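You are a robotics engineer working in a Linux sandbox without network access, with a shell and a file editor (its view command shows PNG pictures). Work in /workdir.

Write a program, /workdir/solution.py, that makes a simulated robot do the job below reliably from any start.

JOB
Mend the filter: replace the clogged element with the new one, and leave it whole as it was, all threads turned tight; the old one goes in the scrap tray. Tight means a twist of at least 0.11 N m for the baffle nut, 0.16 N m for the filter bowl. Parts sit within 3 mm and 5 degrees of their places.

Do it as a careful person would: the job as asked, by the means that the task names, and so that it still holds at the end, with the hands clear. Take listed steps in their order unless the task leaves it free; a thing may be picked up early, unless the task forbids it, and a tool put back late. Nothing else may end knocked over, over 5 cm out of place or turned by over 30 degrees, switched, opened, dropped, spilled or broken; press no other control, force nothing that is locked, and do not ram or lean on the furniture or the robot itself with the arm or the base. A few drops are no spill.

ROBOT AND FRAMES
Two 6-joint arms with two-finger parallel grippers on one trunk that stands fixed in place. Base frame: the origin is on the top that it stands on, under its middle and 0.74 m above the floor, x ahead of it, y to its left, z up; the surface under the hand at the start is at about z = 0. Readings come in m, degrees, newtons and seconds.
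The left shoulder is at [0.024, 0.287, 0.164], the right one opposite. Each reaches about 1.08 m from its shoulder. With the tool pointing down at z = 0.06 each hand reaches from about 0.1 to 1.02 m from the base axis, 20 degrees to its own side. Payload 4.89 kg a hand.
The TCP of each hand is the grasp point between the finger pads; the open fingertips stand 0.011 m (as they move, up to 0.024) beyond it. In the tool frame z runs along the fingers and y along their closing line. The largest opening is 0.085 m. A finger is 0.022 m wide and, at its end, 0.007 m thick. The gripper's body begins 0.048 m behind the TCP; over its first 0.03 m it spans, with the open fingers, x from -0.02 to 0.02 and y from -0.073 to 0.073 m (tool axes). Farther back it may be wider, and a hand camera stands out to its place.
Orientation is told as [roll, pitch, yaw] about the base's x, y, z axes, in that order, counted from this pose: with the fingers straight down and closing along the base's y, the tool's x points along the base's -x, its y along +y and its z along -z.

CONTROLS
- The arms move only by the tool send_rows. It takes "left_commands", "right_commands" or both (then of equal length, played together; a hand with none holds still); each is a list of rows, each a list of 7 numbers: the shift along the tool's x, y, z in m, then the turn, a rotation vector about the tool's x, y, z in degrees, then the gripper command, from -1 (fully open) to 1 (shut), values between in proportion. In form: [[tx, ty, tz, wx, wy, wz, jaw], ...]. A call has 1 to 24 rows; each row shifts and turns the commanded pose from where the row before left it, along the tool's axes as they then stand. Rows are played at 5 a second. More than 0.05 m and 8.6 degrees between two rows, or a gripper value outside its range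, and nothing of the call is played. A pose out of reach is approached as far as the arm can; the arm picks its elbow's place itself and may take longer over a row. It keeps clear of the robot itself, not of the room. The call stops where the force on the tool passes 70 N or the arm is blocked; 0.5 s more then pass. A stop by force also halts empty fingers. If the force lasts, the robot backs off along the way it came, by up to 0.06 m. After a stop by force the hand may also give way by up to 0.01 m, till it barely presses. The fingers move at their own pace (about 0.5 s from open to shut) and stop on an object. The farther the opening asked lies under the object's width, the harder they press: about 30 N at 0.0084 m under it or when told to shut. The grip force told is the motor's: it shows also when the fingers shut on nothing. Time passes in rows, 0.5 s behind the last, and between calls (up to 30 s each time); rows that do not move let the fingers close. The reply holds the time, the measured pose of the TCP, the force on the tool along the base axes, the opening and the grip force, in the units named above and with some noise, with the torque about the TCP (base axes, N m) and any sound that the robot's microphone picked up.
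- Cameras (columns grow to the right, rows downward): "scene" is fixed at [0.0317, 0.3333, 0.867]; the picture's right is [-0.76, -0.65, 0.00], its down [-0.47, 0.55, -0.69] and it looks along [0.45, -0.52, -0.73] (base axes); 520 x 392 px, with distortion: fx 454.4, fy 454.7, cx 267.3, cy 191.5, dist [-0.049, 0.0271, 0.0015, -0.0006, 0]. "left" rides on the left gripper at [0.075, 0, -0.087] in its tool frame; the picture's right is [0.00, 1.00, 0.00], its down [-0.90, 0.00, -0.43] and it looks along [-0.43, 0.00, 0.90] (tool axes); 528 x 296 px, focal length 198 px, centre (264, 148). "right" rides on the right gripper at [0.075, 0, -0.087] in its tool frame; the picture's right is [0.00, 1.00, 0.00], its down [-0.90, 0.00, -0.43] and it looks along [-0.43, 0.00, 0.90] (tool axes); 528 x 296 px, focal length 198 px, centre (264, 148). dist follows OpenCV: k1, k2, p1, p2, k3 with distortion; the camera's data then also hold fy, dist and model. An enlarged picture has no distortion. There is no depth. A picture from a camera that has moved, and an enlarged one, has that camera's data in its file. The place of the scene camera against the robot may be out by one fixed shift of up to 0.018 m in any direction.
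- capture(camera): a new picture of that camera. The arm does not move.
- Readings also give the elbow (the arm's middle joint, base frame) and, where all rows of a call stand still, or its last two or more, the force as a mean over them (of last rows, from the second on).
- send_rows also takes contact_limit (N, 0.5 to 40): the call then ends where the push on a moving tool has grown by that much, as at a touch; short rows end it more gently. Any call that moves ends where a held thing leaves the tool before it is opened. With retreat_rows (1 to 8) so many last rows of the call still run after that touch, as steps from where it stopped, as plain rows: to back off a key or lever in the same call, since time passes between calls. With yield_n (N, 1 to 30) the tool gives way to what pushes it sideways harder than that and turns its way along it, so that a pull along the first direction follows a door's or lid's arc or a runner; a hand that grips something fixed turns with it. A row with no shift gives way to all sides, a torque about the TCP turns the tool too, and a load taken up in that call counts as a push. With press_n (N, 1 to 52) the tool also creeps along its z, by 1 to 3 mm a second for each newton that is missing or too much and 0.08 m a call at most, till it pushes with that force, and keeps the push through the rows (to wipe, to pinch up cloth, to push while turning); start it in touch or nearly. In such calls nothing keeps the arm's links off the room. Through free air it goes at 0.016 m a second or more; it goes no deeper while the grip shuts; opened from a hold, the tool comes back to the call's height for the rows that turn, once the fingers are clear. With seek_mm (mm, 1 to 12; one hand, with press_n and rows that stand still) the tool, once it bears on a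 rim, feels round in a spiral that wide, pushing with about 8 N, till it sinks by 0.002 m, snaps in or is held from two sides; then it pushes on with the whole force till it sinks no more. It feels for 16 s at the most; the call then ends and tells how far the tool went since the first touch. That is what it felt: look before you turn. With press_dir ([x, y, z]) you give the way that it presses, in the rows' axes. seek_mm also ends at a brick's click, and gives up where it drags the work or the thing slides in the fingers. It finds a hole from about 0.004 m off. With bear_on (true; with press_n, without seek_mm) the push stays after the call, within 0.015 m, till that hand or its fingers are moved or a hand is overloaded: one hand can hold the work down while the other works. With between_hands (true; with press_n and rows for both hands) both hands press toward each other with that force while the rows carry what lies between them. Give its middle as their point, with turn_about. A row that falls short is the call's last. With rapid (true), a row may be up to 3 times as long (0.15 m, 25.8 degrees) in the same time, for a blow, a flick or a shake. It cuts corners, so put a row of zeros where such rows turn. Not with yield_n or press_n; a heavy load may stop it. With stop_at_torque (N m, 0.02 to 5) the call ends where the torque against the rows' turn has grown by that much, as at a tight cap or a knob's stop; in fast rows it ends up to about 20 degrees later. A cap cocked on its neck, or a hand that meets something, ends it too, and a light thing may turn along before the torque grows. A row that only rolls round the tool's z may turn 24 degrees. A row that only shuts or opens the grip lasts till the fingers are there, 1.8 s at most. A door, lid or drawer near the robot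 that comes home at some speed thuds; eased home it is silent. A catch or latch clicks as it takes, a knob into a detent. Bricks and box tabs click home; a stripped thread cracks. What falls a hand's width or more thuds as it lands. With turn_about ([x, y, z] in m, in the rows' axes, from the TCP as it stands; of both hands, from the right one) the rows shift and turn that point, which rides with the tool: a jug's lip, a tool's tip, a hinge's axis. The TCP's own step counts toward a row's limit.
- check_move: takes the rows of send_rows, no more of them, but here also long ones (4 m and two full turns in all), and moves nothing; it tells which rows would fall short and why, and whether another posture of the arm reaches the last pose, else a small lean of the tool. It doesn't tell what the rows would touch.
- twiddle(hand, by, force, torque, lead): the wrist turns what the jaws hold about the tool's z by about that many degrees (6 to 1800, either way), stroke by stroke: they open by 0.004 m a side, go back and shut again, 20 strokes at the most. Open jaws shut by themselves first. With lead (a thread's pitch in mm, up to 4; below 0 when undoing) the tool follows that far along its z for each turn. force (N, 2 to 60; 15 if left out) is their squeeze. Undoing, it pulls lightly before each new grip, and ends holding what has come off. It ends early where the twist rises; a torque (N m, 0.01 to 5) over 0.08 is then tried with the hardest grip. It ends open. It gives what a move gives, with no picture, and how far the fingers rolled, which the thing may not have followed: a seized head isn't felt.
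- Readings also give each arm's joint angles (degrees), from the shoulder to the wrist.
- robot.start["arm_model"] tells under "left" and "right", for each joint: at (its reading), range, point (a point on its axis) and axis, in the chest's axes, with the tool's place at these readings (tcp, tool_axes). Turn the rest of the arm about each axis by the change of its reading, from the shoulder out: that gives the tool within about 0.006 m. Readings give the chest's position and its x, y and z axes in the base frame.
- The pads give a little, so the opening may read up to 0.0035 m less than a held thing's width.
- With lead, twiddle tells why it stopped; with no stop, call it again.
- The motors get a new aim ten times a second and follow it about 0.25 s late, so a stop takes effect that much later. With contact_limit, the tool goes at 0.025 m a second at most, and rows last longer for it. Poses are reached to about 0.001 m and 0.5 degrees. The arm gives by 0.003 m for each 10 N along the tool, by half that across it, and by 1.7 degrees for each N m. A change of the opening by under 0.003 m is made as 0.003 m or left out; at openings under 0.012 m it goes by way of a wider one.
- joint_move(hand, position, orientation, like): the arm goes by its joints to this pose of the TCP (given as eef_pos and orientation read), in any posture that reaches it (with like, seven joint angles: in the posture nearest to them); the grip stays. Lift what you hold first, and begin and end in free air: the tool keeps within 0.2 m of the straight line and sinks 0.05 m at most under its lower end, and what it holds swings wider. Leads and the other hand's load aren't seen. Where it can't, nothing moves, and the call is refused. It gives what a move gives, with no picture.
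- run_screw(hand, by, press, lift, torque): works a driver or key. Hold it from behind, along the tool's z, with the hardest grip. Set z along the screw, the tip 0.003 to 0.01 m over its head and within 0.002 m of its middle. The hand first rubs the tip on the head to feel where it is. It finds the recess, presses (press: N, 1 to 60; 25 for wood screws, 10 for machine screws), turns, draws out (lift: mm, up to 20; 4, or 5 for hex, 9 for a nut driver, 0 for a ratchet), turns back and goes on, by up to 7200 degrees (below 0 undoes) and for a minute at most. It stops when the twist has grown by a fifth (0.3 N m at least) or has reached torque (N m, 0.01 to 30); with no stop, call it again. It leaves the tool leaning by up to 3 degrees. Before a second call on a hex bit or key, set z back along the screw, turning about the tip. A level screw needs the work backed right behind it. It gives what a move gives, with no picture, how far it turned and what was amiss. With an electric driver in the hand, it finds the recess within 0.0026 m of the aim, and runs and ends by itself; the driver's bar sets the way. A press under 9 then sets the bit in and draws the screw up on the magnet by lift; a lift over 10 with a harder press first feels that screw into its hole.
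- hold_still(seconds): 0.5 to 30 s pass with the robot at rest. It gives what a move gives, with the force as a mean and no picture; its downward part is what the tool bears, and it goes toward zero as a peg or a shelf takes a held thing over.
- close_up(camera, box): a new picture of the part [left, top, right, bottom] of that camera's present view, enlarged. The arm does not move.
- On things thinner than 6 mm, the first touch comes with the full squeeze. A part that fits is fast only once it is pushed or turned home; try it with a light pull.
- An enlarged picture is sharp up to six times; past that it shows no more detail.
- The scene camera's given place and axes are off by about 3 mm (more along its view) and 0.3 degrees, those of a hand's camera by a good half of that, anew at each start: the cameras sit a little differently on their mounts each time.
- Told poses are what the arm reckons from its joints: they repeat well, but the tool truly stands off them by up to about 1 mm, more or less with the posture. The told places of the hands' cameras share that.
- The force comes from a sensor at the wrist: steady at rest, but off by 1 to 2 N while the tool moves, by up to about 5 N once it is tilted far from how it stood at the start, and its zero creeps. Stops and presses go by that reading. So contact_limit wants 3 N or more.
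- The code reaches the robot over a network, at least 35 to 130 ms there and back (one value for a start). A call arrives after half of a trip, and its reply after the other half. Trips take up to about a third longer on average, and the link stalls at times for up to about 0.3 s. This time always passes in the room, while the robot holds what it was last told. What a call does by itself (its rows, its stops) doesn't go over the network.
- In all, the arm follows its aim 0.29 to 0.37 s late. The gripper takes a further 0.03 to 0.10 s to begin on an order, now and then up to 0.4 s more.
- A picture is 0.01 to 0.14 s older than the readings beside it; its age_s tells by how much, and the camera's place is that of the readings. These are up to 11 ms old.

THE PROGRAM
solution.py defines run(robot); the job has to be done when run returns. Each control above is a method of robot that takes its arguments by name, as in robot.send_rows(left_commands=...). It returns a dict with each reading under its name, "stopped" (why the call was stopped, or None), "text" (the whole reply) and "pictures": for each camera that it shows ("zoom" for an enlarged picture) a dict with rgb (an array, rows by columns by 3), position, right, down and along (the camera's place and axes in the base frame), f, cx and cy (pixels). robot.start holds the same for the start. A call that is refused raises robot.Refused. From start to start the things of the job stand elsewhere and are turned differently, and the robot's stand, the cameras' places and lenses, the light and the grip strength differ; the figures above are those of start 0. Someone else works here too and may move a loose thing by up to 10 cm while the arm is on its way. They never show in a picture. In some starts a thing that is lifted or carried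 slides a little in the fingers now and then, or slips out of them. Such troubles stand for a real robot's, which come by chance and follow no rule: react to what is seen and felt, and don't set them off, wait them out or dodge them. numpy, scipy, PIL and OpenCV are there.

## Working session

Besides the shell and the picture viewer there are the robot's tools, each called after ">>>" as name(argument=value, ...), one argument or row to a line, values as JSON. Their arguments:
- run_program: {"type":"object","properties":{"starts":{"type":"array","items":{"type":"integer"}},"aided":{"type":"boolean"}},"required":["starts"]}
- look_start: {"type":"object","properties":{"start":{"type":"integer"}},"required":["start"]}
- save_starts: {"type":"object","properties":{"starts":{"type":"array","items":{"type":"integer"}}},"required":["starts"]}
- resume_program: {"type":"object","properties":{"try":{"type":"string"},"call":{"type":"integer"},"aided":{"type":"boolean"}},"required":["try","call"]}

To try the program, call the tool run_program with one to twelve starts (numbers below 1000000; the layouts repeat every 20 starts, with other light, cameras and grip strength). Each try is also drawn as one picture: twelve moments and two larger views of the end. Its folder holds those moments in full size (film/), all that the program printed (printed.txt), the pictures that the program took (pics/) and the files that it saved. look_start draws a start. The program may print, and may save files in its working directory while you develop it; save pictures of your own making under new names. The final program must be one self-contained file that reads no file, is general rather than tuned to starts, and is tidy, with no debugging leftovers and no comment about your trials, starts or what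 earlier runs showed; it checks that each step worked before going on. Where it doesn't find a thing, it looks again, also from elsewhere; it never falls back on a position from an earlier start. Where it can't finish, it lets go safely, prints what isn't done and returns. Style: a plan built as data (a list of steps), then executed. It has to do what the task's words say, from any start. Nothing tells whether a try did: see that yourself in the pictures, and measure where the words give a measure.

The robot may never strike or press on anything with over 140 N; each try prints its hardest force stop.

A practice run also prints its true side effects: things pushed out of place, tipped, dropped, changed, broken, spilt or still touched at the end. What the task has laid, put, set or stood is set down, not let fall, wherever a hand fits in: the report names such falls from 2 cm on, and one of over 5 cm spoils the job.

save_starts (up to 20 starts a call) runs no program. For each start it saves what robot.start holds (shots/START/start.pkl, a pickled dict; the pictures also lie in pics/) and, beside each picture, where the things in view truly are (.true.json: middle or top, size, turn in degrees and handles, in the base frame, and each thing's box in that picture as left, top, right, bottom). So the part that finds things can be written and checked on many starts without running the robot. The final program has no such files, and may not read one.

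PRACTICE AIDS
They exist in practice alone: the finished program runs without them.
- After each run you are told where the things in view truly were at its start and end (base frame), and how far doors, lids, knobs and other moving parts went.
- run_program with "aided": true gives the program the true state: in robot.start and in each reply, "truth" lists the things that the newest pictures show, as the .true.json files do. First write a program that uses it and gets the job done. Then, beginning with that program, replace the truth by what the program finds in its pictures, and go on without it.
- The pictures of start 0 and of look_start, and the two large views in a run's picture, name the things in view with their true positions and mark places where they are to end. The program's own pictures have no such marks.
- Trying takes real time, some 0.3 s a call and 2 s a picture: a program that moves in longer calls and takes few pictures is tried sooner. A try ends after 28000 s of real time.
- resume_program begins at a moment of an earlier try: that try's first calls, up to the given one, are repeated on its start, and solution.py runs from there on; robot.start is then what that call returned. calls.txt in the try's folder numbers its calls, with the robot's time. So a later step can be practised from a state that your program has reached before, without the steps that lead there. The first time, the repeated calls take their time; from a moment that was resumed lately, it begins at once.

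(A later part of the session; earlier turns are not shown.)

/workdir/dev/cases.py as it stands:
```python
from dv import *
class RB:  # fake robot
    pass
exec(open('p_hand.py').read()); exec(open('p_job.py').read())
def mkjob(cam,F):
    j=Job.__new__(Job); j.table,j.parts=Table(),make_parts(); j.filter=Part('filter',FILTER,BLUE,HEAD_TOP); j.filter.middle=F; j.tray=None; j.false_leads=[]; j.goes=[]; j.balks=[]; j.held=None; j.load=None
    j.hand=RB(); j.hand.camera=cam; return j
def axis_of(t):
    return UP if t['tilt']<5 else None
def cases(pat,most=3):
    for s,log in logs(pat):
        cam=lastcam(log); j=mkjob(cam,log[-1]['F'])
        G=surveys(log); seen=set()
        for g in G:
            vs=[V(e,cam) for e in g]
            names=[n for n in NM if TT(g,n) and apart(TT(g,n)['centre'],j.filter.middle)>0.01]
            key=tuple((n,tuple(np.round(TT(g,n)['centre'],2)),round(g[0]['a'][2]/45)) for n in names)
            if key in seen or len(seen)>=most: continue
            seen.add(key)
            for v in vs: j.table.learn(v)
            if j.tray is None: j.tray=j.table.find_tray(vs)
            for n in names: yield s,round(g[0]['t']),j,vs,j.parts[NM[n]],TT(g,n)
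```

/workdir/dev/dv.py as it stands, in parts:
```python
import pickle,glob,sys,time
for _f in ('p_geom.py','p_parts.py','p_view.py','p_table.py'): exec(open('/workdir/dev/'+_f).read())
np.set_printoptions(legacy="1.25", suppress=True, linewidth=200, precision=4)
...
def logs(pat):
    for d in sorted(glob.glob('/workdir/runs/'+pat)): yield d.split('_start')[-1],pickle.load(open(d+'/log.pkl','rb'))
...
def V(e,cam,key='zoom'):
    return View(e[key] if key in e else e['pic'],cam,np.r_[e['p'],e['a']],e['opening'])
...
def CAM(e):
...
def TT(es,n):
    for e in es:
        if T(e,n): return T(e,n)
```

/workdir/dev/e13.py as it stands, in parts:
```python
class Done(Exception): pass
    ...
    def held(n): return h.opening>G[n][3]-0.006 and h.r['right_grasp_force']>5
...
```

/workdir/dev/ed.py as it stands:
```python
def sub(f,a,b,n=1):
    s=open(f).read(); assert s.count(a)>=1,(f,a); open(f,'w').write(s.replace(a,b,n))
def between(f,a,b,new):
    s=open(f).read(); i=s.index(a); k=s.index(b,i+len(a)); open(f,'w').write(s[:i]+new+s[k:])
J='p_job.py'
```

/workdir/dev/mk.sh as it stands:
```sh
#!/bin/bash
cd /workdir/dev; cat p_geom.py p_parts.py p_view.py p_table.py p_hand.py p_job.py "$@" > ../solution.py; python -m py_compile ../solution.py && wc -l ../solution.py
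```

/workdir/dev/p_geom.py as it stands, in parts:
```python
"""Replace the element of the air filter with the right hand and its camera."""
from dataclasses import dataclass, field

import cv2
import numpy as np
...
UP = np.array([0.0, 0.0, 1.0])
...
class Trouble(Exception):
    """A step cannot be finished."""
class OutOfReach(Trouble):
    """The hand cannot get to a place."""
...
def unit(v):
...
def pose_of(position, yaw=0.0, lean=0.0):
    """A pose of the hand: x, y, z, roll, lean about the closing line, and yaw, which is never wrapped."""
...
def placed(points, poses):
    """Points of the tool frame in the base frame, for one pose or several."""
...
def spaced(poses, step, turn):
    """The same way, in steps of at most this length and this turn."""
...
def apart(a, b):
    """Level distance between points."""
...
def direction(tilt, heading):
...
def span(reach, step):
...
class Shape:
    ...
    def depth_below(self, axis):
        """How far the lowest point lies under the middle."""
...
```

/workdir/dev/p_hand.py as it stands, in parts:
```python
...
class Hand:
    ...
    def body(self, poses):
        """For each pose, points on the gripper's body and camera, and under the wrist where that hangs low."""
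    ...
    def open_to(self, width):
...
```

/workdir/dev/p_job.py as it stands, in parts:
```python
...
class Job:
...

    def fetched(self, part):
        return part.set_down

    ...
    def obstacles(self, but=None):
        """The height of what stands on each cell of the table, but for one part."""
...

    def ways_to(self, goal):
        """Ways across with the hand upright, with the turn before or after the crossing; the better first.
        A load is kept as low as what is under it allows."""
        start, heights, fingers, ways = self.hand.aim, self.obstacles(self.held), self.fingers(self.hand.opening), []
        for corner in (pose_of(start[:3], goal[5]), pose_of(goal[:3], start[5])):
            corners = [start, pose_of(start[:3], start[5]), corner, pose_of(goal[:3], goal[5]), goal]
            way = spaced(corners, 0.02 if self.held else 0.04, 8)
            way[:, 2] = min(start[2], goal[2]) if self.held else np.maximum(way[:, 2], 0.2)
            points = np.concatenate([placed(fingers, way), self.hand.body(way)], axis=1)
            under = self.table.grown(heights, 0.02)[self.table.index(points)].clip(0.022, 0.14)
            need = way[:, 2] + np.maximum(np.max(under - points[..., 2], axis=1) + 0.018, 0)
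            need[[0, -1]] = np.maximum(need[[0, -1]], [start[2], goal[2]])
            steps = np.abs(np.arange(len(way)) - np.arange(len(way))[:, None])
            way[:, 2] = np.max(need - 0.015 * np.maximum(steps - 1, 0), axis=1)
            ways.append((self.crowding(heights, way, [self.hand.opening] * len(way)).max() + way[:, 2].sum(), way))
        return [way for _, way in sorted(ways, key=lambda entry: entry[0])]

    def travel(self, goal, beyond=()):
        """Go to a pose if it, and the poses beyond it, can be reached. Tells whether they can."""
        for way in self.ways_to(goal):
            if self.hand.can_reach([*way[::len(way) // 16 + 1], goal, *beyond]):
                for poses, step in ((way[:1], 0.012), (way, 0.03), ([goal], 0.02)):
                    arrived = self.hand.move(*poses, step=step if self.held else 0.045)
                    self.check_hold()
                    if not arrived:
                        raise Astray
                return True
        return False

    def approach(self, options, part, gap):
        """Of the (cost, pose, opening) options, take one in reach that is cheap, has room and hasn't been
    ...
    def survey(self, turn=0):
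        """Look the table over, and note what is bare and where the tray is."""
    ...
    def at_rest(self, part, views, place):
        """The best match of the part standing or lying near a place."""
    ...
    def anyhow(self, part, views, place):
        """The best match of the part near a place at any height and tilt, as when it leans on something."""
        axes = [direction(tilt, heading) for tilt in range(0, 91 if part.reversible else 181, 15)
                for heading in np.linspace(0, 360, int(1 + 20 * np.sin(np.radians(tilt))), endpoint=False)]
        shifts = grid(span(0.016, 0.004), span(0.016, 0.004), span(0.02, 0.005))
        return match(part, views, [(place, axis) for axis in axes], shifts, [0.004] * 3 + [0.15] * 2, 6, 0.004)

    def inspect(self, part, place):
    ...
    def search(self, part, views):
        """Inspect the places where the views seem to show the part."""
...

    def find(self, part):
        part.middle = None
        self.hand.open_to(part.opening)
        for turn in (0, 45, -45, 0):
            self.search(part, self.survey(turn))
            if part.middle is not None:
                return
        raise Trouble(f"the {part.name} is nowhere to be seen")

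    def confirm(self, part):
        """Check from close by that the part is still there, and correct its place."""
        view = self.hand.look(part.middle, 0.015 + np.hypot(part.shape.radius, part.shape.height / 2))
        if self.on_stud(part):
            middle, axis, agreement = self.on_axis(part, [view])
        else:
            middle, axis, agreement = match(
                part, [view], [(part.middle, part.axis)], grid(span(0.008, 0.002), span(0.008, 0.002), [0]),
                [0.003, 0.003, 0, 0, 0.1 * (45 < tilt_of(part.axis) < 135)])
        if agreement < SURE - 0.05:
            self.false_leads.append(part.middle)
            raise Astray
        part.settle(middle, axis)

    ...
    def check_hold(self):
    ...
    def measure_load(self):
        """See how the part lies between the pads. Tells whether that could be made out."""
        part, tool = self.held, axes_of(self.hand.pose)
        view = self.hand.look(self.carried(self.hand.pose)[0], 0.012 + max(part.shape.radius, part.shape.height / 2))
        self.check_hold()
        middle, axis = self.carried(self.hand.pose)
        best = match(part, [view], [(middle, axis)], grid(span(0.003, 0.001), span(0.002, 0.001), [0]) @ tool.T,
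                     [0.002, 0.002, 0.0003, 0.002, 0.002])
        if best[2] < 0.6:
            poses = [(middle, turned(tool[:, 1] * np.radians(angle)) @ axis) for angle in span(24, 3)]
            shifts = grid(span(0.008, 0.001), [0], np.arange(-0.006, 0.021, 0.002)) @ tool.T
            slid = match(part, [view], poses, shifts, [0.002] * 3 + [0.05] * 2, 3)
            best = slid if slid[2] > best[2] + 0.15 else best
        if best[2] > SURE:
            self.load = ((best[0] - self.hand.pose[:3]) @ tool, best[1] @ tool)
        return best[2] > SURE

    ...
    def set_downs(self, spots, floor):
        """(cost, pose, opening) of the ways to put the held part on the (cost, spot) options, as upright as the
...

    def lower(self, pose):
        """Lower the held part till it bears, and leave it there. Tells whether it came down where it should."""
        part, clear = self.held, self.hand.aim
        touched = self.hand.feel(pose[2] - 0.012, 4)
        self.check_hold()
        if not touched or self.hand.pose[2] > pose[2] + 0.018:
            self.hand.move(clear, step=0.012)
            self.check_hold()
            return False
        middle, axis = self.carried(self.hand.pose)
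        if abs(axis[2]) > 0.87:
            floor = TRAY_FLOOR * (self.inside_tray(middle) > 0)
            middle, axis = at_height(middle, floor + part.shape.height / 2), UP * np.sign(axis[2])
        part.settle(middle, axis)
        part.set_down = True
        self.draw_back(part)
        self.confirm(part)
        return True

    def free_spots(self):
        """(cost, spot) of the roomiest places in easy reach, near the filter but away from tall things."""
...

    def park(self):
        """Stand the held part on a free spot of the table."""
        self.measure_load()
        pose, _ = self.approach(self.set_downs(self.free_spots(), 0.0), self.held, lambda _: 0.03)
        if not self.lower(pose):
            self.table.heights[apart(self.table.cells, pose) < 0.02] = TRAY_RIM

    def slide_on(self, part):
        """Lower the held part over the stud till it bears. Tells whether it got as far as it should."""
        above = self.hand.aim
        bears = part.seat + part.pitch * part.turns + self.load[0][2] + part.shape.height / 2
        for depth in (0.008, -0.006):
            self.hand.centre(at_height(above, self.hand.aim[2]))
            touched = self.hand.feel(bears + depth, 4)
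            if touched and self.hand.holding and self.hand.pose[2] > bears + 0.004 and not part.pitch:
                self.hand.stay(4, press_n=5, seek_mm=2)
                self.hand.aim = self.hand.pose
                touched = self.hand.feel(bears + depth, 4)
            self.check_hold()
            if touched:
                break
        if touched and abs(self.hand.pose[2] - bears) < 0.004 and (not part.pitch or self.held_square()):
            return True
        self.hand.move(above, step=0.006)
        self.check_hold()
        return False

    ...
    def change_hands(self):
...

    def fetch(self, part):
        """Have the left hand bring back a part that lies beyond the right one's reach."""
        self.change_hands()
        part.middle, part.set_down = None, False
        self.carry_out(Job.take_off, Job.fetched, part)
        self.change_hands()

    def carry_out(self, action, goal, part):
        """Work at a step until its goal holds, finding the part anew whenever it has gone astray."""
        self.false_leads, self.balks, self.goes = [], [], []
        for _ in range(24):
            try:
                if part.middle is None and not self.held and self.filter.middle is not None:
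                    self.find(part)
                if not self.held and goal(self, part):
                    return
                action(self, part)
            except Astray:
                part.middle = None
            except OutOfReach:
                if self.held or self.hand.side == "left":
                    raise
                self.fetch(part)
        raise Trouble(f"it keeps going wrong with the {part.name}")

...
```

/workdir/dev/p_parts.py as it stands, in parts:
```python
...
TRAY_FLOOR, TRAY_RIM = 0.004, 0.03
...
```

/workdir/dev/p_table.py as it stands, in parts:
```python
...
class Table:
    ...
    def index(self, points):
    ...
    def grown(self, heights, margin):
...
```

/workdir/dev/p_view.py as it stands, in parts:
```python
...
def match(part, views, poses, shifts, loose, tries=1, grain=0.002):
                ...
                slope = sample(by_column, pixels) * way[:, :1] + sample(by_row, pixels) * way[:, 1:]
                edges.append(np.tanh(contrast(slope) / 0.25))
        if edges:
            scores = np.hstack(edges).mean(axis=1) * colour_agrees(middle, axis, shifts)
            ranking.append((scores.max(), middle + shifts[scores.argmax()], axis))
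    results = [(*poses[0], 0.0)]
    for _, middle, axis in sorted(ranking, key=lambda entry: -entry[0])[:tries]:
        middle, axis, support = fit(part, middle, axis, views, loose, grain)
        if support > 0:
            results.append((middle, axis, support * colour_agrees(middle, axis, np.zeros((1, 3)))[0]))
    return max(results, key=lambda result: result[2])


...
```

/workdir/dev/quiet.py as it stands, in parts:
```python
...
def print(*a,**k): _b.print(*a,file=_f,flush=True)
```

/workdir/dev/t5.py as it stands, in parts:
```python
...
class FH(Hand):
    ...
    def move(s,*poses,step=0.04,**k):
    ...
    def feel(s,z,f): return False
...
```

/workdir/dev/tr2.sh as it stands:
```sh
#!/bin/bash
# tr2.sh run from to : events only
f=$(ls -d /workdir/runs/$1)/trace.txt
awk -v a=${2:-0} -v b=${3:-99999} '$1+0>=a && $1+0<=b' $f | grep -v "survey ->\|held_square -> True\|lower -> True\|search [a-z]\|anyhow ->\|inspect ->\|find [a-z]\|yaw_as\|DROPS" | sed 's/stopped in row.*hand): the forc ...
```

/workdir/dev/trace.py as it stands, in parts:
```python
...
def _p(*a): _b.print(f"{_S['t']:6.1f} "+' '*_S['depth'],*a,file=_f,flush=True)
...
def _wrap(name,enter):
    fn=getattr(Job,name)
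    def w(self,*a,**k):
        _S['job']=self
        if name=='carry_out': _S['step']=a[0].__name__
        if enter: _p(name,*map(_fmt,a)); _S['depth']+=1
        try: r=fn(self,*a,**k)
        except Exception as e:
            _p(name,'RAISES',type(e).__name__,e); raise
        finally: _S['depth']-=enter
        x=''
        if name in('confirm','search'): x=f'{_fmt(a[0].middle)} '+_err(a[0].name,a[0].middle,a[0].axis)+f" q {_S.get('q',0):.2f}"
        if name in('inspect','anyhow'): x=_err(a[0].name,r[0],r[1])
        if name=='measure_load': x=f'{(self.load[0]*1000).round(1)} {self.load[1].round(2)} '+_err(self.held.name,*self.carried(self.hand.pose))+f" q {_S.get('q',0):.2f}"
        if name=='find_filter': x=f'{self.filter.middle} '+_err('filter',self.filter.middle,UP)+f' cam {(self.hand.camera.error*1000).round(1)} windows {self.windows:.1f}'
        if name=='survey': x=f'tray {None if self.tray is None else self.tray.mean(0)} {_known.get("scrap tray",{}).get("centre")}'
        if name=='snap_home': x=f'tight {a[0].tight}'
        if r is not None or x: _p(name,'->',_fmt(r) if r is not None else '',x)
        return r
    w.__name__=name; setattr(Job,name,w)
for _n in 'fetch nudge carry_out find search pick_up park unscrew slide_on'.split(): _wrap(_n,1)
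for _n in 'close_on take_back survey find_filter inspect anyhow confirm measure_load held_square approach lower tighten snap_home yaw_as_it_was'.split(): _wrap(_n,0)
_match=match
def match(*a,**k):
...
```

View /tmp/a.png

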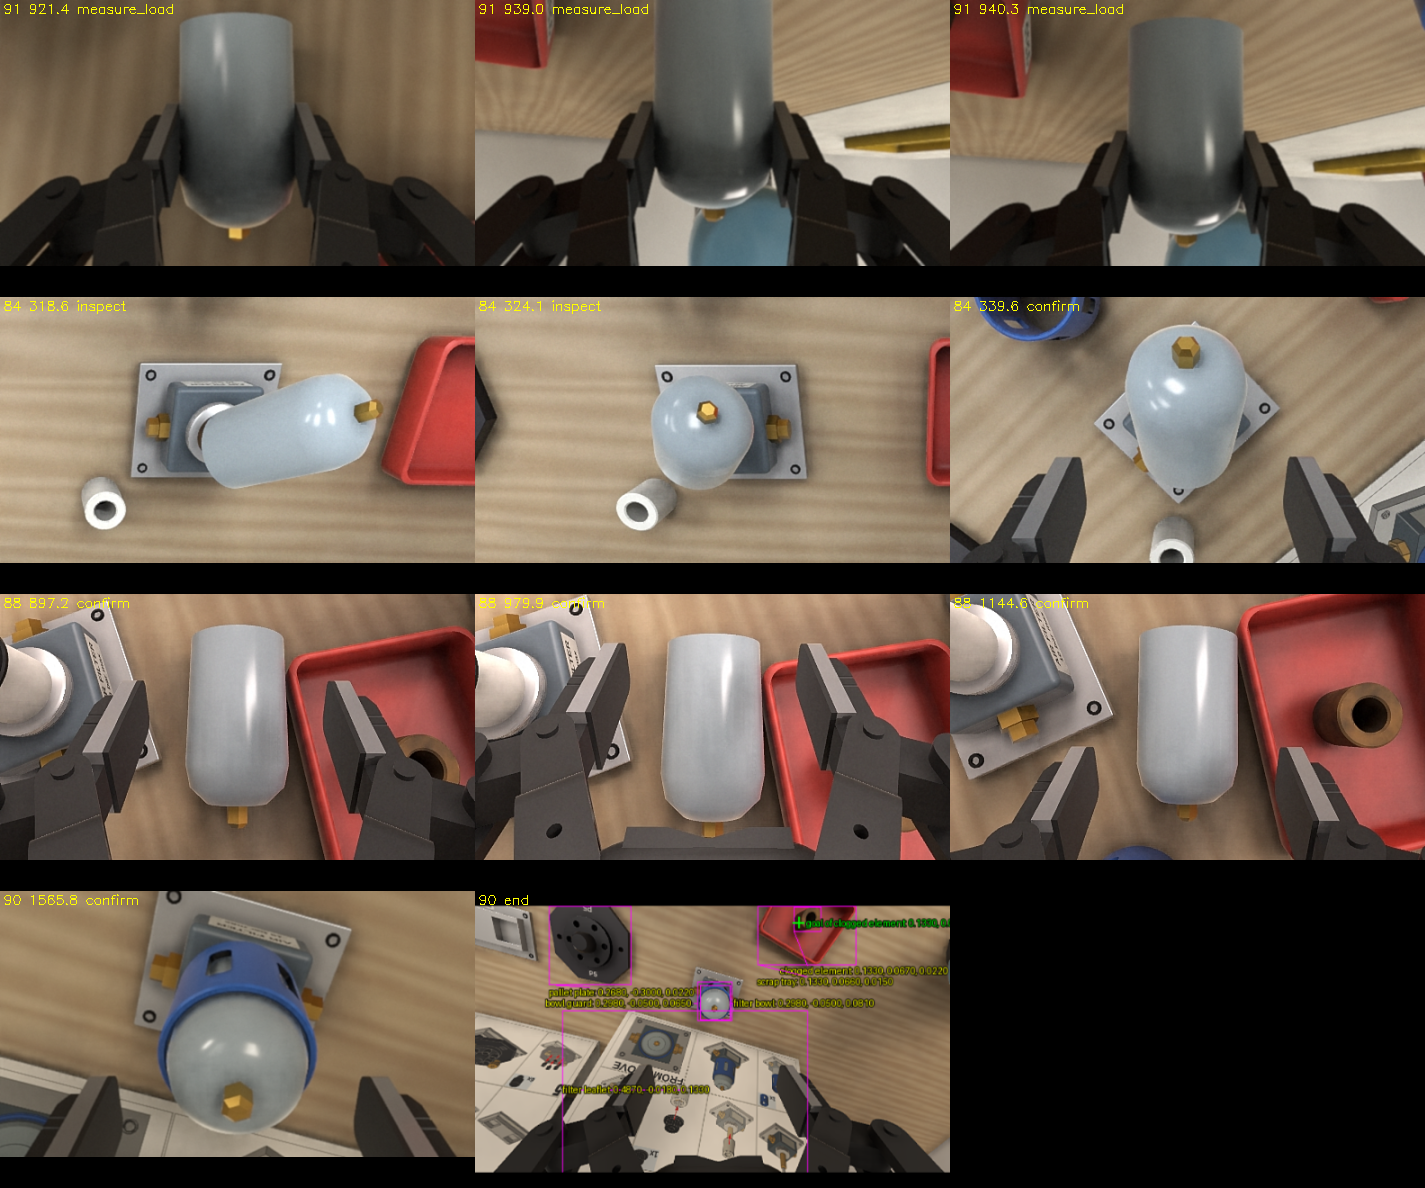

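```bash
cd /workdir/dev; cat > x.py <<'E'
from ed import *
sub('p_view.py','''        if support > 0:
''','''        if support > 0 and middle[2] > part.shape.depth_below(axis) - 0.004:
''')
between(J,'    def ways_to(self','    def travel(self','''    def ways_to(self, goal):
        """Ways across with the hand upright, with the turn before or after the crossing; the better first.
        A load is kept as low as what is under it allows, and rather goes round things than over them."""
        start, heights, fingers, ways = self.hand.aim, self.obstacles(self.held), self.fingers(self.hand.opening), []
        aside, level = 0.07 * unit(np.cross(UP, (goal - start)[:3])), min(start[2], goal[2])
        for yaw, bend in product((goal[5], start[5]), (0, -1, 1) if self.held else (0,)):
            crossing = [pose_of(place, yaw) for place in (start[:3], (start + goal)[:3] / 2 + bend * aside, goal[:3])]
            corners = [start, pose_of(start[:3], start[5]), *crossing, pose_of(goal[:3], goal[5]), goal]
            way = spaced(corners, 0.02 if self.held else 0.04, 8)
            way[:, 2] = level if self.held else np.maximum(way[:, 2], 0.2)
            points = np.concatenate([placed(fingers, way), self.hand.body(way)], axis=1)
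            under = self.table.grown(heights, 0.02)[self.table.index(points)].clip(0.022, 0.14)
            need = way[:, 2] + np.maximum(np.max(under - points[..., 2], axis=1) + 0.018, 0)
            need[[0, -1]] = np.maximum(need[[0, -1]], [start[2], goal[2]])
            steps = np.abs(np.arange(len(way)) - np.arange(len(way))[:, None])
            way[:, 2] = np.max(need - 0.015 * np.maximum(steps - 1, 0), axis=1)
            crowding = self.crowding(heights, way, [self.hand.opening] * len(way)).max()
            ways.append((crowding + 3 * np.sum(way[:, 2] - level + 0.01), way))
        return [way for _, way in sorted(ways, key=lambda entry: entry[0])]

''')
sub('p_geom.py','import dataclass, field\n','import dataclass, field\nfrom itertools import product\n')
sub(J,'''        return match(part, views, [(place, axis) for axis in axes], shifts, [0.004] * 3 + [0.15] * 2, 6, 0.004)
''','''        middle, axis, _ = match(part, views, [(place, axis) for axis in axes], shifts, [0.004] * 3 + [0.15] * 2, 6, 0.004)
        slides = span(0.036, 0.002)[:, None] * axis
        return match(part, views, [(middle, axis), (middle, -axis)], slides, [0.002] * 3 + [0.05] * 2, 2)
''')
between(J,'    def find(self','    def confirm(self','''    def find(self, part):
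        """Look the table over for the part, with the hand turned anew each time. It may have fallen into the guard."""
        guard = self.parts["guard"]
        for turn in (0, 45, -45, 0, 20):
            self.hand.open_to(part.opening)
            self.search(part, self.survey(turn))
            inside = turn == 45 if part.middle is None else guard.middle is not None and apart(part.middle, guard.middle) < 0.02
            if inside and part is not guard and guard.set_down:
                self.table.heights[apart(self.table.cells, guard.middle) < 0.02] = TRAY_RIM
                self.shift(guard)
            elif part.middle is not None:
                return
        raise Trouble(f"the {part.name} is nowhere to be seen")

''')
between(J,'    def lower(self','        middle, axis = self.carried','''    def lower(self, pose, leeway=0.015):
        """Lower the held part till it bears, and leave it there. Tells whether it came down where it should."""
        part, clear = self.held, self.hand.aim
        touched = self.hand.feel(pose[2] - leeway, 4)
        self.check_hold()
        if not touched or self.hand.pose[2] > pose[2] + leeway:
            self.hand.move(clear, step=0.012)
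            self.check_hold()
            return False
''')
between(J,'    def park(self','    def slide_on','''    def park(self):
        """Stand the held part on a free spot of the table."""
        for leeway in (0.015, 0.015, 0.05):
            self.measure_load()
            pose, _ = self.approach(self.set_downs(self.free_spots(), 0.0), self.held, lambda _: leeway + 0.015)
            if self.lower(pose, leeway):
                return
            self.table.heights[apart(self.table.cells, pose) < 0.02] = TRAY_RIM

''')
between(J,'    def fetch(self','    def carry_out','''    def shift(self, part):
        """Put a part down somewhere else."""
        part.set_down = False
        self.carry_out(Job.take_off, Job.shifted, part)

    def fetch(self, part):
        """Have the left hand bring back a part that lies beyond the right one's reach."""
        self.change_hands()
        part.middle = None
        self.shift(part)
        self.change_hands()

''')
sub(J,'def fetched(self','def shifted(self')
sub('trace.py',"'fetch nudge","'shift take_back fetch nudge"); sub('trace.py',"'close_on take_back","'close_on")
E
python x.py; cat > t6.py <<'E'
from cases import *
for r,t,name,tn in (('84',324.1,'bowl','filter bowl'),):
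  for s,log in logs('029_start'+r):
    es=[e for e in log if e['tag']=='inspect' and e['t']<t+.1][-3:]; e=es[-1]; j=mkjob(CAM(e),e['F']); vs=[V(x,CAM(e)) for x in es]; p=j.parts[name]
    print(e['args'],TT(es,tn)['centre'],TT(es,tn)['tilt']); print(j.at_rest(p,vs,e['args'][0]),j.anyhow(p,vs,e['args'][0]))
for r in ('89','90'):
  for s,log in logs('029_start'+r):
    es=[e for e in log if e['tag']=='inspect' and e['step']!='look_round']
    for k in range(0,len(es)-2,3):
        g=es[k:k+3]; e=g[0]; tr=TT(g,'baffle nut')
        if tr and apart(tr['centre'],e['args'][0])<0.02:
            j=mkjob(CAM(e),e['F']); vs=[V(x,CAM(e)) for x in g]; p=j.parts['nut']
            print(s,tr['centre'],tr['tilt'],j.at_rest(p,vs,e['args'][0]),j.anyhow(p,vs,e['args'][0]))
E
python t6.py; python t5.py | grep park | cut -c1-220
```

```text
(array([ 0.29  , -0.045 ,  0.0623]), 0.08449999999999999) [0.28, -0.032, 0.109] 38
(array([ 0.3104, -0.0605,  0.0329]), array([-0.0271, -0.9994,  0.022 ]), 0.22210061471882944) (array([ 0.2802, -0.0325,  0.1092]), array([-0.4369,  0.4352,  0.7872]), 0.7325760691222851)
89 [0.432, -0.224, 0.008] 0 (array([ 0.4327, -0.2233,  0.0086]), array([-0., -0.,  1.]), 0.5130920323443012) (array([ 0.4302, -0.2211,  0.0038]), array([ 0.0082, -0.0078, -0.9999]), 0.24928254277304027)
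89 [0.432, -0.224, 0.008] 0 (array([ 0.4331, -0.2232,  0.0077]), array([0., 0., 1.]), 0.6213116956667034) (array([ 0.4304, -0.2214,  0.0145]), array([0.006 , 0.0235, 0.9997]), 0.26720578897856073)
90 [0.257, 0.033, 0.008] 0 (array([0.257 , 0.0335, 0.0069]), array([ 0., -0.,  1.]), 0.621434223327815) (array([0.2552, 0.0305, 0.0144]), array([-0.0026, -0.0005,  1.    ]), 0.19761759132577456)
90 [0.257, 0.033, 0.008] 0 (array([0.2568, 0.0332, 0.0071]), array([ 0., -0.,  1.]), 0.554791902920144) (array([0.2553, 0.0306, 0.0139]), array([0.0056, 0.0043, 1.    ]), 0.19590822724681228)
   park [  0.215   -0.01     0.0284   0.      -0.     150.    ] [0.085 0.085 0.085 0.081 0.076 0.076 0.075 0.071 0.068 0.068 0.068 0.068 0.068 0.068 0.068 0.068 0.068 0.068 0.068 0.068 0.068 0.068 0.068 0.068 0.068 0.068
   park [ 0.4108  0.2591  0.0274  0.     45.     30.    ] [0.179 0.179 0.179 0.179 0.164 0.149 0.134 0.119 0.104 0.089 0.081 0.081 0.081 0.081 0.081 0.081 0.081 0.081 0.073 0.073 0.073 0.073 0.073 0.073 0.073 0.073 0.073
   park [0.375  0.265  0.0284 0.     0.     0.    ] [0.076 0.076 0.076 0.076 0.076 0.076 0.076 0.076 0.076 0.072 0.071 0.068 0.068 0.068 0.068 0.068 0.068 0.068 0.068 0.068 0.068 0.058]
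   park [   0.13      0.0751    0.0375    0.       -0.4307 -120.    ] [0.128 0.128 0.143 0.145 0.151 0.152 0.152 0.152 0.147 0.137 0.122 0.114 0.114 0.114 0.114 0.113 0.098 0.083 0.078 0.078 0.078 0.078 0.078 0.068]
   park [  0.18     0.0542   0.0585   0.     -45.     -90.    ] [0.193 0.193 0.193 0.178 0.168 0.153 0.138 0.123 0.108 0.096 0.096 0.096 0.096 0.096 0.096 0.096 0.096 0.096 0.096 0.096 0.096 0.096 0.096 0.096 0.099 0.101
   park [   0.31      0.075     0.0415    0.       -0.     -120.    ] [0.089 0.089 0.089 0.09  0.09  0.09  0.09  0.084 0.082 0.082 0.082 0.082 0.082 0.082 0.082 0.082 0.082 0.082 0.082 0.082 0.082 0.082 0.082 0.082 0.072
```

```bash
cd /workdir/dev; cat > drops2.py <<'E'
SEED=2
_X={}
def _drops(rng):
    keys=[('guard','take_off'),('bowl','take_off'),('nut','take_off'),('old element','scrap'),('new element','put_on'),('nut','put_on'),('bowl','put_on'),('guard','put_on')]
    _X['far']=['guard','bowl','nut','new element',None,None,None,None][rng.integers(8)]; _X['tray']=rng.uniform()<0.3; _X['h']=rng.uniform(0,360); _p('EXTRA',_X)
    return {keys[k]:float(rng.uniform(0.03,0.25)) for k in rng.choice(8,3,replace=False)}
_co=Job.close_on
def _co2(self,part):
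    if part.name==_X['far'] and _S['step']=='put_on': _X['far']=None; raise OutOfReach('faked')
    return _co(self,part)
Job.close_on=_co2
_ml=Job.measure_load
def _ml2(self):
    if _X['tray'] and self.held.name=='old element': _X['tray']=False; self.tray=self.tray+0.07*direction(90,_X['h'])[:2]; _p('FAKED tray move')
    return _ml(self)
Job.measure_load=_ml2
E
sed -i "s/    def w(self,\*a,\*\*k):/    def w(self,*a,**k):/" trace.py; ./mk.sh trace.py drops2.py
```

```text
1401 ../solution.py
```

>>> run_program(
  starts=[94,95,96,97,98,99,100,101,102,103,104,105],
  aided=true,
)

```text
start 94: the program ran to its end; ended at 1417 s after 799 calls; force stops 0; side effects: none; picture: runs/030_start94/film.png
truly, at the start (base frame, m): new element middle [0.235, -0.14, 0.018], turned -164.0 degrees; filter bowl middle [0.298, 0.0, 0.081], turned -90.0 degrees; bowl guard middle [0.298, 0.0, 0.065], turned -90.0 degrees; scrap tray top [0.188, 0.131, 0.004], turned -129.0 degrees; filter leaflet middle [0.525, 0.113, 0.133], turned -75.0 degrees; pallet plate middle [0.268, -0.25, 0.022], turned -86.0 degrees
truly, at the end (base frame, m): filter bowl middle [0.298, 0.0, 0.081], turned -103.0 degrees; bowl guard middle [0.298, 0.0, 0.065], turned -90.0 degrees; clogged element middle [0.188, 0.132, 0.022], turned -99.0 degrees; scrap tray top [0.188, 0.131, 0.004], turned -129.0 degrees; filter leaflet middle [0.525, 0.113, 0.133], turned -75.0 degrees; scrap tray middle [0.188, 0.131, 0.015], turned -129.0 degrees; pallet plate middle [0.268, -0.25, 0.022], turned -86.0 degrees
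The filter is mended.

start 95: the program ran to its end; ended at 1351 s after 646 calls; force stops 0; side effects: none; picture: runs/030_start95/film.png
truly, at the start (base frame, m): new element middle [0.391, -0.226, 0.018], turned 39.0 degrees; filter bowl middle [0.348, -0.15, 0.081], turned -90.0 degrees; bowl guard middle [0.348, -0.15, 0.065], turned -90.0 degrees; filter leaflet middle [0.633, -0.07, 0.133], turned -91.0 degrees; pallet leaflet middle [0.627, -0.6, 0.133], turned -90.0 degrees; scrap tray middle [0.181, -0.114, 0.015], turned 65.0 degrees; pallet plate middle [0.318, -0.4, 0.022], turned -86.0 degrees; pallet foot middle [0.248, -0.56, 0.021], turned -90.0 degrees
truly, at the end (base frame, m): new element middle [0.349, -0.15, 0.063], turned 114.0 degrees; filter bowl middle [0.348, -0.15, 0.081], turned 62.0 degrees; bowl guard middle [0.348, -0.15, 0.065], turned -90.0 degrees; scrap tray middle [0.181, -0.114, 0.015], turned 65.0 degrees; filter leaflet middle [0.633, -0.07, 0.133], turned -91.0 degrees; pallet plate middle [0.318, -0.4, 0.022], turned -86.0 degrees
The filter is mended.

start 96: the program ran to its end; ended at 724 s after 503 calls; force stops 0; side effects: none; picture: runs/030_start96/film.png
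truly, at the start (base frame, m): new element middle [0.195, -0.09, 0.018], turned 132.0 degrees; filter bowl middle [0.298, -0.1, 0.081], turned -90.0 degrees; bowl guard middle [0.298, -0.1, 0.065], turned -90.0 degrees; scrap tray top [0.198, 0.086, 0.004], turned -88.0 degrees; pallet leaflet middle [0.576, -0.55, 0.133], turned -90.0 degrees; filter leaflet middle [0.55, 0.022, 0.133], turned -92.0 degrees
truly, at the end (base frame, m): new element middle [0.14, -0.108, 0.018], turned 125.0 degrees; baffle nut middle [0.31, 0.139, 0.008], turned 90.0 degrees; filter bowl middle [0.324, 0.03, 0.045], turned -124.0 degrees; bowl guard middle [0.351, -0.224, 0.029], turned -90.0 degrees; clogged element middle [0.34, 0.219, 0.018], turned -24.0 degrees; scrap tray top [0.198, 0.086, 0.004], turned -88.0 degrees; scrap tray middle [0.198, 0.086, 0.015], turned -88.0 degrees; filter leaflet middle [0.55, 0.022, 0.133], turned -92.0 degrees
Stopped: the table can't be looked over. Not done: put the clogged element in the scrap tray; fit the new element; screw the baffle nut on tight; screw the bowl on tight; put the guard back.

start 97: the program ran to its end; ended at 1430 s after 705 calls; force stops 0; side effects: none; picture: runs/030_start97/film.png
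truly, at the start (base frame, m): new element middle [0.216, -0.192, 0.018], turned -71.0 degrees; filter bowl middle [0.248, -0.1, 0.081], turned -90.0 degrees; bowl guard middle [0.248, -0.1, 0.065], turned -90.0 degrees; scrap tray top [0.103, -0.17, 0.004], turned 92.0 degrees; filter leaflet middle [0.47, -0.089, 0.133], turned -100.0 degrees; pallet leaflet middle [0.526, -0.55, 0.133], turned -90.0 degrees; pad holder middle [0.258, -0.74, 0.007], turned -90.0 degrees
truly, at the end (base frame, m): filter bowl middle [0.248, -0.1, 0.081], turned 83.0 degrees; bowl guard middle [0.248, -0.1, 0.065], turned -90.0 degrees; clogged element middle [0.112, -0.17, 0.022], turned -90.0 degrees; scrap tray top [0.103, -0.17, 0.004], turned 92.0 degrees; filter leaflet middle [0.47, -0.089, 0.133], turned -100.0 degrees; scrap tray middle [0.103, -0.17, 0.015], turned 92.0 degrees; pallet plate middle [0.218, -0.35, 0.022], turned -86.0 degrees
The filter is mended.

start 98: the program ran to its end; ended at 1299 s after 636 calls; force stops 0; side effects: none; picture: runs/030_start98/film.png
truly, at the start (base frame, m): new element middle [0.218, -0.151, 0.018], turned -13.0 degrees; filter bowl middle [0.298, -0.05, 0.081], turned -90.0 degrees; bowl guard middle [0.298, -0.05, 0.065], turned -90.0 degrees; scrap tray top [0.307, 0.105, 0.004], turned -61.0 degrees; filter leaflet middle [0.532, -0.039, 0.133], turned -98.0 degrees; scrap tray middle [0.307, 0.105, 0.015], turned -61.0 degrees; pallet leaflet middle [0.576, -0.5, 0.133], turned -90.0 degrees
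truly, at the end (base frame, m): filter bowl middle [0.298, -0.05, 0.081], turned 86.0 degrees; bowl guard middle [0.298, -0.05, 0.065], turned -89.0 degrees; clogged element middle [0.306, 0.105, 0.022], turned -74.0 degrees; scrap tray top [0.307, 0.105, 0.004], turned -61.0 degrees; filter leaflet middle [0.532, -0.039, 0.133], turned -98.0 degrees; scrap tray middle [0.307, 0.105, 0.015], turned -61.0 degrees; pallet plate middle [0.268, -0.3, 0.022], turned -86.0 degrees
The filter is mended.

start 99: the program ran to its end; ended at 1269 s after 548 calls; force stops 0; side effects: none; picture: runs/030_start99/film.png
truly, at the start (base frame, m): new element middle [0.212, 0.021, 0.018], turned 83.0 degrees; filter bowl middle [0.348, 0.0, 0.081], turned -90.0 degrees; bowl guard middle [0.348, 0.0, 0.065], turned -90.0 degrees; scrap tray top [0.309, 0.18, 0.004], turned -58.0 degrees; filter leaflet middle [0.552, 0.029, 0.133], turned -91.0 degrees; scrap tray middle [0.309, 0.18, 0.015], turned -58.0 degrees; pallet leaflet middle [0.627, -0.45, 0.133], turned -90.0 degrees; pallet plate middle [0.318, -0.25, 0.022], turned -86.0 degrees
truly, at the end (base frame, m): filter bowl middle [0.348, 0.0, 0.081], turned -87.0 degrees; bowl guard middle [0.348, 0.0, 0.065], turned -91.0 degrees; clogged element middle [0.309, 0.178, 0.022], turned -135.0 degrees; scrap tray top [0.309, 0.18, 0.004], turned -58.0 degrees; filter leaflet middle [0.552, 0.029, 0.133], turned -91.0 degrees; scrap tray middle [0.309, 0.18, 0.015], turned -58.0 degrees; pallet plate middle [0.318, -0.25, 0.022], turned -86.0 degrees
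The filter is mended.

start 100: the program ran to its end; ended at 1002 s after 620 calls; force stops 0; side effects: none; picture: runs/030_start100/film.png
truly, at the start (base frame, m): new element middle [0.287, -0.059, 0.018], turned -81.0 degrees; filter bowl middle [0.348, -0.1, 0.081], turned -90.0 degrees; bowl guard middle [0.348, -0.1, 0.065], turned -90.0 degrees; scrap tray top [0.335, 0.103, 0.004], turned -90.0 degrees; filter leaflet middle [0.588, -0.074, 0.133], turned -94.0 degrees; scrap tray middle [0.335, 0.103, 0.015], turned -90.0 degrees; pallet plate middle [0.318, -0.35, 0.022], turned -86.0 degrees; pallet leaflet middle [0.627, -0.55, 0.133], turned -90.0 degrees
truly, at the end (base frame, m): new element middle [0.287, -0.059, 0.018], turned -81.0 degrees; filter bowl middle [0.215, 0.035, 0.045], turned -88.0 degrees; bowl guard middle [0.195, -0.06, 0.029], turned 151.0 degrees; clogged element middle [0.348, -0.1, 0.063], turned -90.0 degrees; scrap tray top [0.335, 0.103, 0.004], turned -90.0 degrees; scrap tray middle [0.335, 0.103, 0.015], turned -90.0 degrees
Stopped: the nut is nowhere to be seen. Not done: unscrew the baffle nut; put the clogged element in the scrap tray; fit the new element; screw the baffle nut on tight; screw the bowl on tight; put the guard back.

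start 101: the program ran to its end; ended at 657 s after 521 calls; force stops 0; side effects: clogged element was dropped, not set down; picture: runs/030_start101/film.png
truly, at the start (base frame, m): new element middle [0.26, -0.125, 0.018], turned -101.0 degrees; filter bowl middle [0.348, -0.1, 0.081], turned -90.0 degrees; bowl guard middle [0.348, -0.1, 0.065], turned -90.0 degrees; scrap tray top [0.309, 0.121, 0.004], turned -65.0 degrees; pallet leaflet middle [0.627, -0.55, 0.133], turned -90.0 degrees; filter leaflet middle [0.539, -0.071, 0.133], turned -92.0 degrees; scrap tray middle [0.309, 0.121, 0.015], turned -65.0 degrees
truly, at the end (base frame, m): new element middle [0.26, -0.125, 0.018], turned -101.0 degrees; baffle nut middle [0.16, -0.085, 0.008], turned -89.0 degrees; filter bowl middle [0.2, 0.05, 0.045], turned -119.0 degrees; bowl guard middle [0.236, -0.039, 0.029], turned -120.0 degrees; clogged element middle [0.088, 0.0, 0.015], turned 3.0 degrees; scrap tray top [0.308, 0.122, 0.004], turned -65.0 degrees; scrap tray middle [0.308, 0.122, 0.015], turned -65.0 degrees; pallet leaflet middle [0.627, -0.55, 0.133], turned -90.0 degrees; filter leaflet middle [0.539, -0.071, 0.133], turned -92.0 degrees; pallet plate middle [0.318, -0.35, 0.022], turned -86.0 degrees
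Stopped: the hand can't get there with the old element. Not done: put the clogged element in the scrap tray; fit the new element; screw the baffle nut on tight; screw the bowl on tight; put the guard back.

start 102: the program ran to its end; ended at 1612 s after 947 calls; force stops 0; side effects: none; picture: runs/030_start102/film.png
truly, at the start (base frame, m): new element middle [0.337, -0.08, 0.018], turned 45.0 degrees; filter bowl middle [0.348, 0.0, 0.081], turned -90.0 degrees; bowl guard middle [0.348, 0.0, 0.065], turned -90.0 degrees; scrap tray top [0.281, 0.171, 0.004], turned -54.0 degrees; filter leaflet middle [0.606, 0.007, 0.133], turned -97.0 degrees; pallet leaflet middle [0.627, -0.45, 0.133], turned -90.0 degrees; pallet plate middle [0.318, -0.25, 0.022], turned -86.0 degrees
truly, at the end (base frame, m): filter bowl middle [0.348, 0.0, 0.081], turned -27.0 degrees; bowl guard middle [0.348, 0.0, 0.065], turned -90.0 degrees; clogged element middle [0.279, 0.17, 0.022], turned -60.0 degrees; scrap tray top [0.281, 0.171, 0.004], turned -54.0 degrees; filter leaflet middle [0.606, 0.007, 0.133], turned -97.0 degrees; scrap tray middle [0.281, 0.171, 0.015], turned -54.0 degrees; pallet plate middle [0.318, -0.25, 0.022], turned -86.0 degrees
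The filter is mended.

start 103: the program ran to its end; ended at 3337 s after 2661 calls; force stops 1, the hardest at 70 N; side effects: none; picture: runs/030_start103/film.png
truly, at the start (base frame, m): new element middle [0.369, -0.033, 0.018], turned 80.0 degrees; filter bowl middle [0.348, 0.05, 0.081], turned -90.0 degrees; bowl guard middle [0.348, 0.05, 0.065], turned -90.0 degrees; scrap tray top [0.314, 0.211, 0.004], turned -118.0 degrees; pallet leaflet middle [0.627, -0.4, 0.133], turned -90.0 degrees; filter leaflet middle [0.586, 0.132, 0.133], turned -89.0 degrees; pallet plate middle [0.318, -0.2, 0.022], turned -86.0 degrees; scrap tray middle [0.314, 0.211, 0.015], turned -118.0 degrees
truly, at the end (base frame, m): 
Stopped: it keeps going wrong with the new element. Not done: fit the new element; screw the baffle nut on tight; screw the bowl on tight; put the guard back.

start 104: the program ran to its end; ended at 1318 s after 1047 calls; force stops 0; side effects: none; picture: runs/030_start104/film.png
truly, at the start (base frame, m): new element middle [0.357, -0.122, 0.018], turned -100.0 degrees; filter bowl middle [0.298, -0.05, 0.081], turned -90.0 degrees; bowl guard middle [0.298, -0.05, 0.065], turned -90.0 degrees; scrap tray top [0.29, 0.158, 0.004], turned -91.0 degrees; filter leaflet middle [0.523, -0.016, 0.133], turned -92.0 degrees; pallet leaflet middle [0.576, -0.5, 0.133], turned -90.0 degrees; scrap tray middle [0.29, 0.158, 0.015], turned -91.0 degrees
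truly, at the end (base frame, m): filter bowl middle [0.298, -0.05, 0.081], turned -174.0 degrees; bowl guard middle [0.298, -0.05, 0.065], turned -90.0 degrees; clogged element middle [0.29, 0.154, 0.022], turned -9.0 degrees; scrap tray top [0.29, 0.158, 0.004], turned -91.0 degrees; filter leaflet middle [0.523, -0.016, 0.133], turned -92.0 degrees; scrap tray middle [0.29, 0.158, 0.015], turned -91.0 degrees; pallet plate middle [0.268, -0.3, 0.022], turned -86.0 degrees
The filter is mended.

start 105: the program ran to its end; ended at 1362 s after 644 calls; force stops 0; side effects: none; picture: runs/030_start105/film.png
truly, at the start (base frame, m): new element middle [0.31, -0.116, 0.018], turned -152.0 degrees; filter bowl middle [0.348, -0.05, 0.081], turned -90.0 degrees; bowl guard middle [0.348, -0.05, 0.065], turned -90.0 degrees; scrap tray top [0.203, 0.026, 0.004], turned -94.0 degrees; filter leaflet middle [0.543, 0.023, 0.133], turned -99.0 degrees; pallet leaflet middle [0.626, -0.5, 0.133], turned -90.0 degrees
truly, at the end (base frame, m): filter bowl middle [0.348, -0.05, 0.081], turned -116.0 degrees; bowl guard middle [0.348, -0.05, 0.065], turned -30.0 degrees; clogged element middle [0.204, 0.026, 0.022], turned -30.0 degrees; scrap tray top [0.203, 0.026, 0.004], turned -94.0 degrees; filter leaflet middle [0.543, 0.023, 0.133], turned -99.0 degrees; scrap tray middle [0.203, 0.026, 0.015], turned -94.0 degrees; pallet plate middle [0.318, -0.3, 0.022], turned -86.0 degrees
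The filter is mended.
```

```bash
cd /workdir/dev; cat > ev.sh <<'E'
#!/bin/bash
# ev.sh run [n] : one-line story
./tr2.sh $1 | grep "INJECT\|left the tool\|search ->\|nudge [a-z]\|fetch [a-z]\|shift [a-z]\|take_back\|close_on -> False\|confirm RAISES\|lower -> False\|slide_on -> False\|FAKED\|passed its\|blocked\|OutOfReach\|tighten -> False" | grep -v "\[0.3.*0.11[56]\|\[0.2.*0.11[56]" | tail -n +2| sed "s/err \[[^]]*\]//; s/ q .*//; s/search -> //; s/STOP send_rows the held thing left the tool;/SLIP/; s/close_on -> False/x/; s/INJECT (/INJ/; s/'//g; s/confirm RAISES Astray/cf!/; s/tilt //" | awk '{t=int($1);$1="";print t $0}' | sed 's/\(0\.[0-9][0-9][0-9]\)[0-9]/\1/g' | cut -c1-50 | head -${2:-30} | tr '\n' '|'; echo
E
chmod +x ev.sh; for s in 96 100 101 103; do echo "== $s"; ./ev.sh 030_start$s; done; ./tr2.sh 030_start96 | tail -12
```

```text
== 96
551 FAKED tray move|554 INJold element, scrap) [0.262, -0.083, 0.150] |601 [0.186 -0.046 0.015] 89/90|639 lower -> False|701 approach RAISES OutOfReach the hand cant get t|701 close_on RAISES OutOfReach the hand cant get t|701 pick_up RAISES OutOfReach the hand cant get th|701 fetch old element|719 shift old element|
== 100
476 INJnut, take_off) [0.289, -0.139, 0.127] 0.0|554 None|623 None|623 shift guard|633 cf!|679 [0.181 -0.018 0.029] 0/0|703 SLIP [0.196, -0.059, 0.088] [-0.5, 0.5, -0.7]|750 [0.191 -0.051 0.029] 0/0|848 None|926 None|997 None|
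== 101
535 INJold element, scrap) [0.341, -0.063, 0.149] |582 [0.088 0.000 0.014] 90/90|582 approach RAISES OutOfReach the hand cant get t|582 close_on RAISES OutOfReach the hand cant get t|582 pick_up RAISES OutOfReach the hand cant get th|582 fetch old element|598 shift old element|644 [0.087 0.003 0.016] 90/90|644 approach RAISES OutOfReach the hand cant get t|644 close_on RAISES OutOfReach the hand cant get t|644 pick_up RAISES OutOfReach the hand cant get th|644 carry_out RAISES OutOfReach the hand cant get |644 shift RAISES OutOfReach the hand cant get ther|644 fetch RAISES OutOfReach the hand cant get ther|644 carry_out RAISES OutOfReach the hand cant get |
== 103
93 INJguard, take_off) [0.288, 0.050, 0.190] 0.0|139 [0.078 -0.024 0.028] 89/90|613 INJold element, scrap) [0.338, 0.096, 0.149] 0|658 [0.316 0.256 0.019]|675 x|721 [0.315 0.255 0.018]|744 x|796 [0.315 0.256 0.019]|796 nudge old element|865 [0.296 0.269 0.017]|888 x|936 [0.298 0.268 0.017]|944 cf!|994 [0.288 -0.048 0.018] 0/0 (old)|1015 INJnew element, put_on) [0.332, 0.025, 0.149]|1078 [0.510 -0.061 0.015] 89/0 (old)|1088 cf!|1161 None|1236 None|1236 shift guard|1319 [0.535 -0.041 0.021] 57/0 (old)|1328 cf!|1399 None|1473 [0.547 -0.038 0.020] 89/0 (old)|1483 cf!|1555 None|1627 [0.528 0.122 0.028] 58/0 (old)|1637 cf!|1708 None|1780 [0.545 -0.208 0.020] 90/0 (old)|
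 701.9 fetch old element
 719.8 STOP send_rows short [0.3392, 0.2227, 0.1859] [-2.1, -0.4, -2.0]
 719.8 shift old element
 719.8 carry_out take_off shifted old element
 721.1 noreach# 181 left hand would fall short: row 3, 4, 5, 6, 7, 8, 9, 10, 11, 12, 13 (row 3: the arm would meet the other arm; 
 721.1 survey RAISES Trouble the table can't be looked over
 721.1 find RAISES Trouble the table can't be looked over
 721.1 carry_out RAISES Trouble the table can't be looked over
 721.1 shift RAISES Trouble the table can't be looked over
 721.1 fetch RAISES Trouble the table can't be looked over
 721.1 carry_out RAISES Trouble the table can't be looked over
 723.6 END cpu 32 pics 48
```

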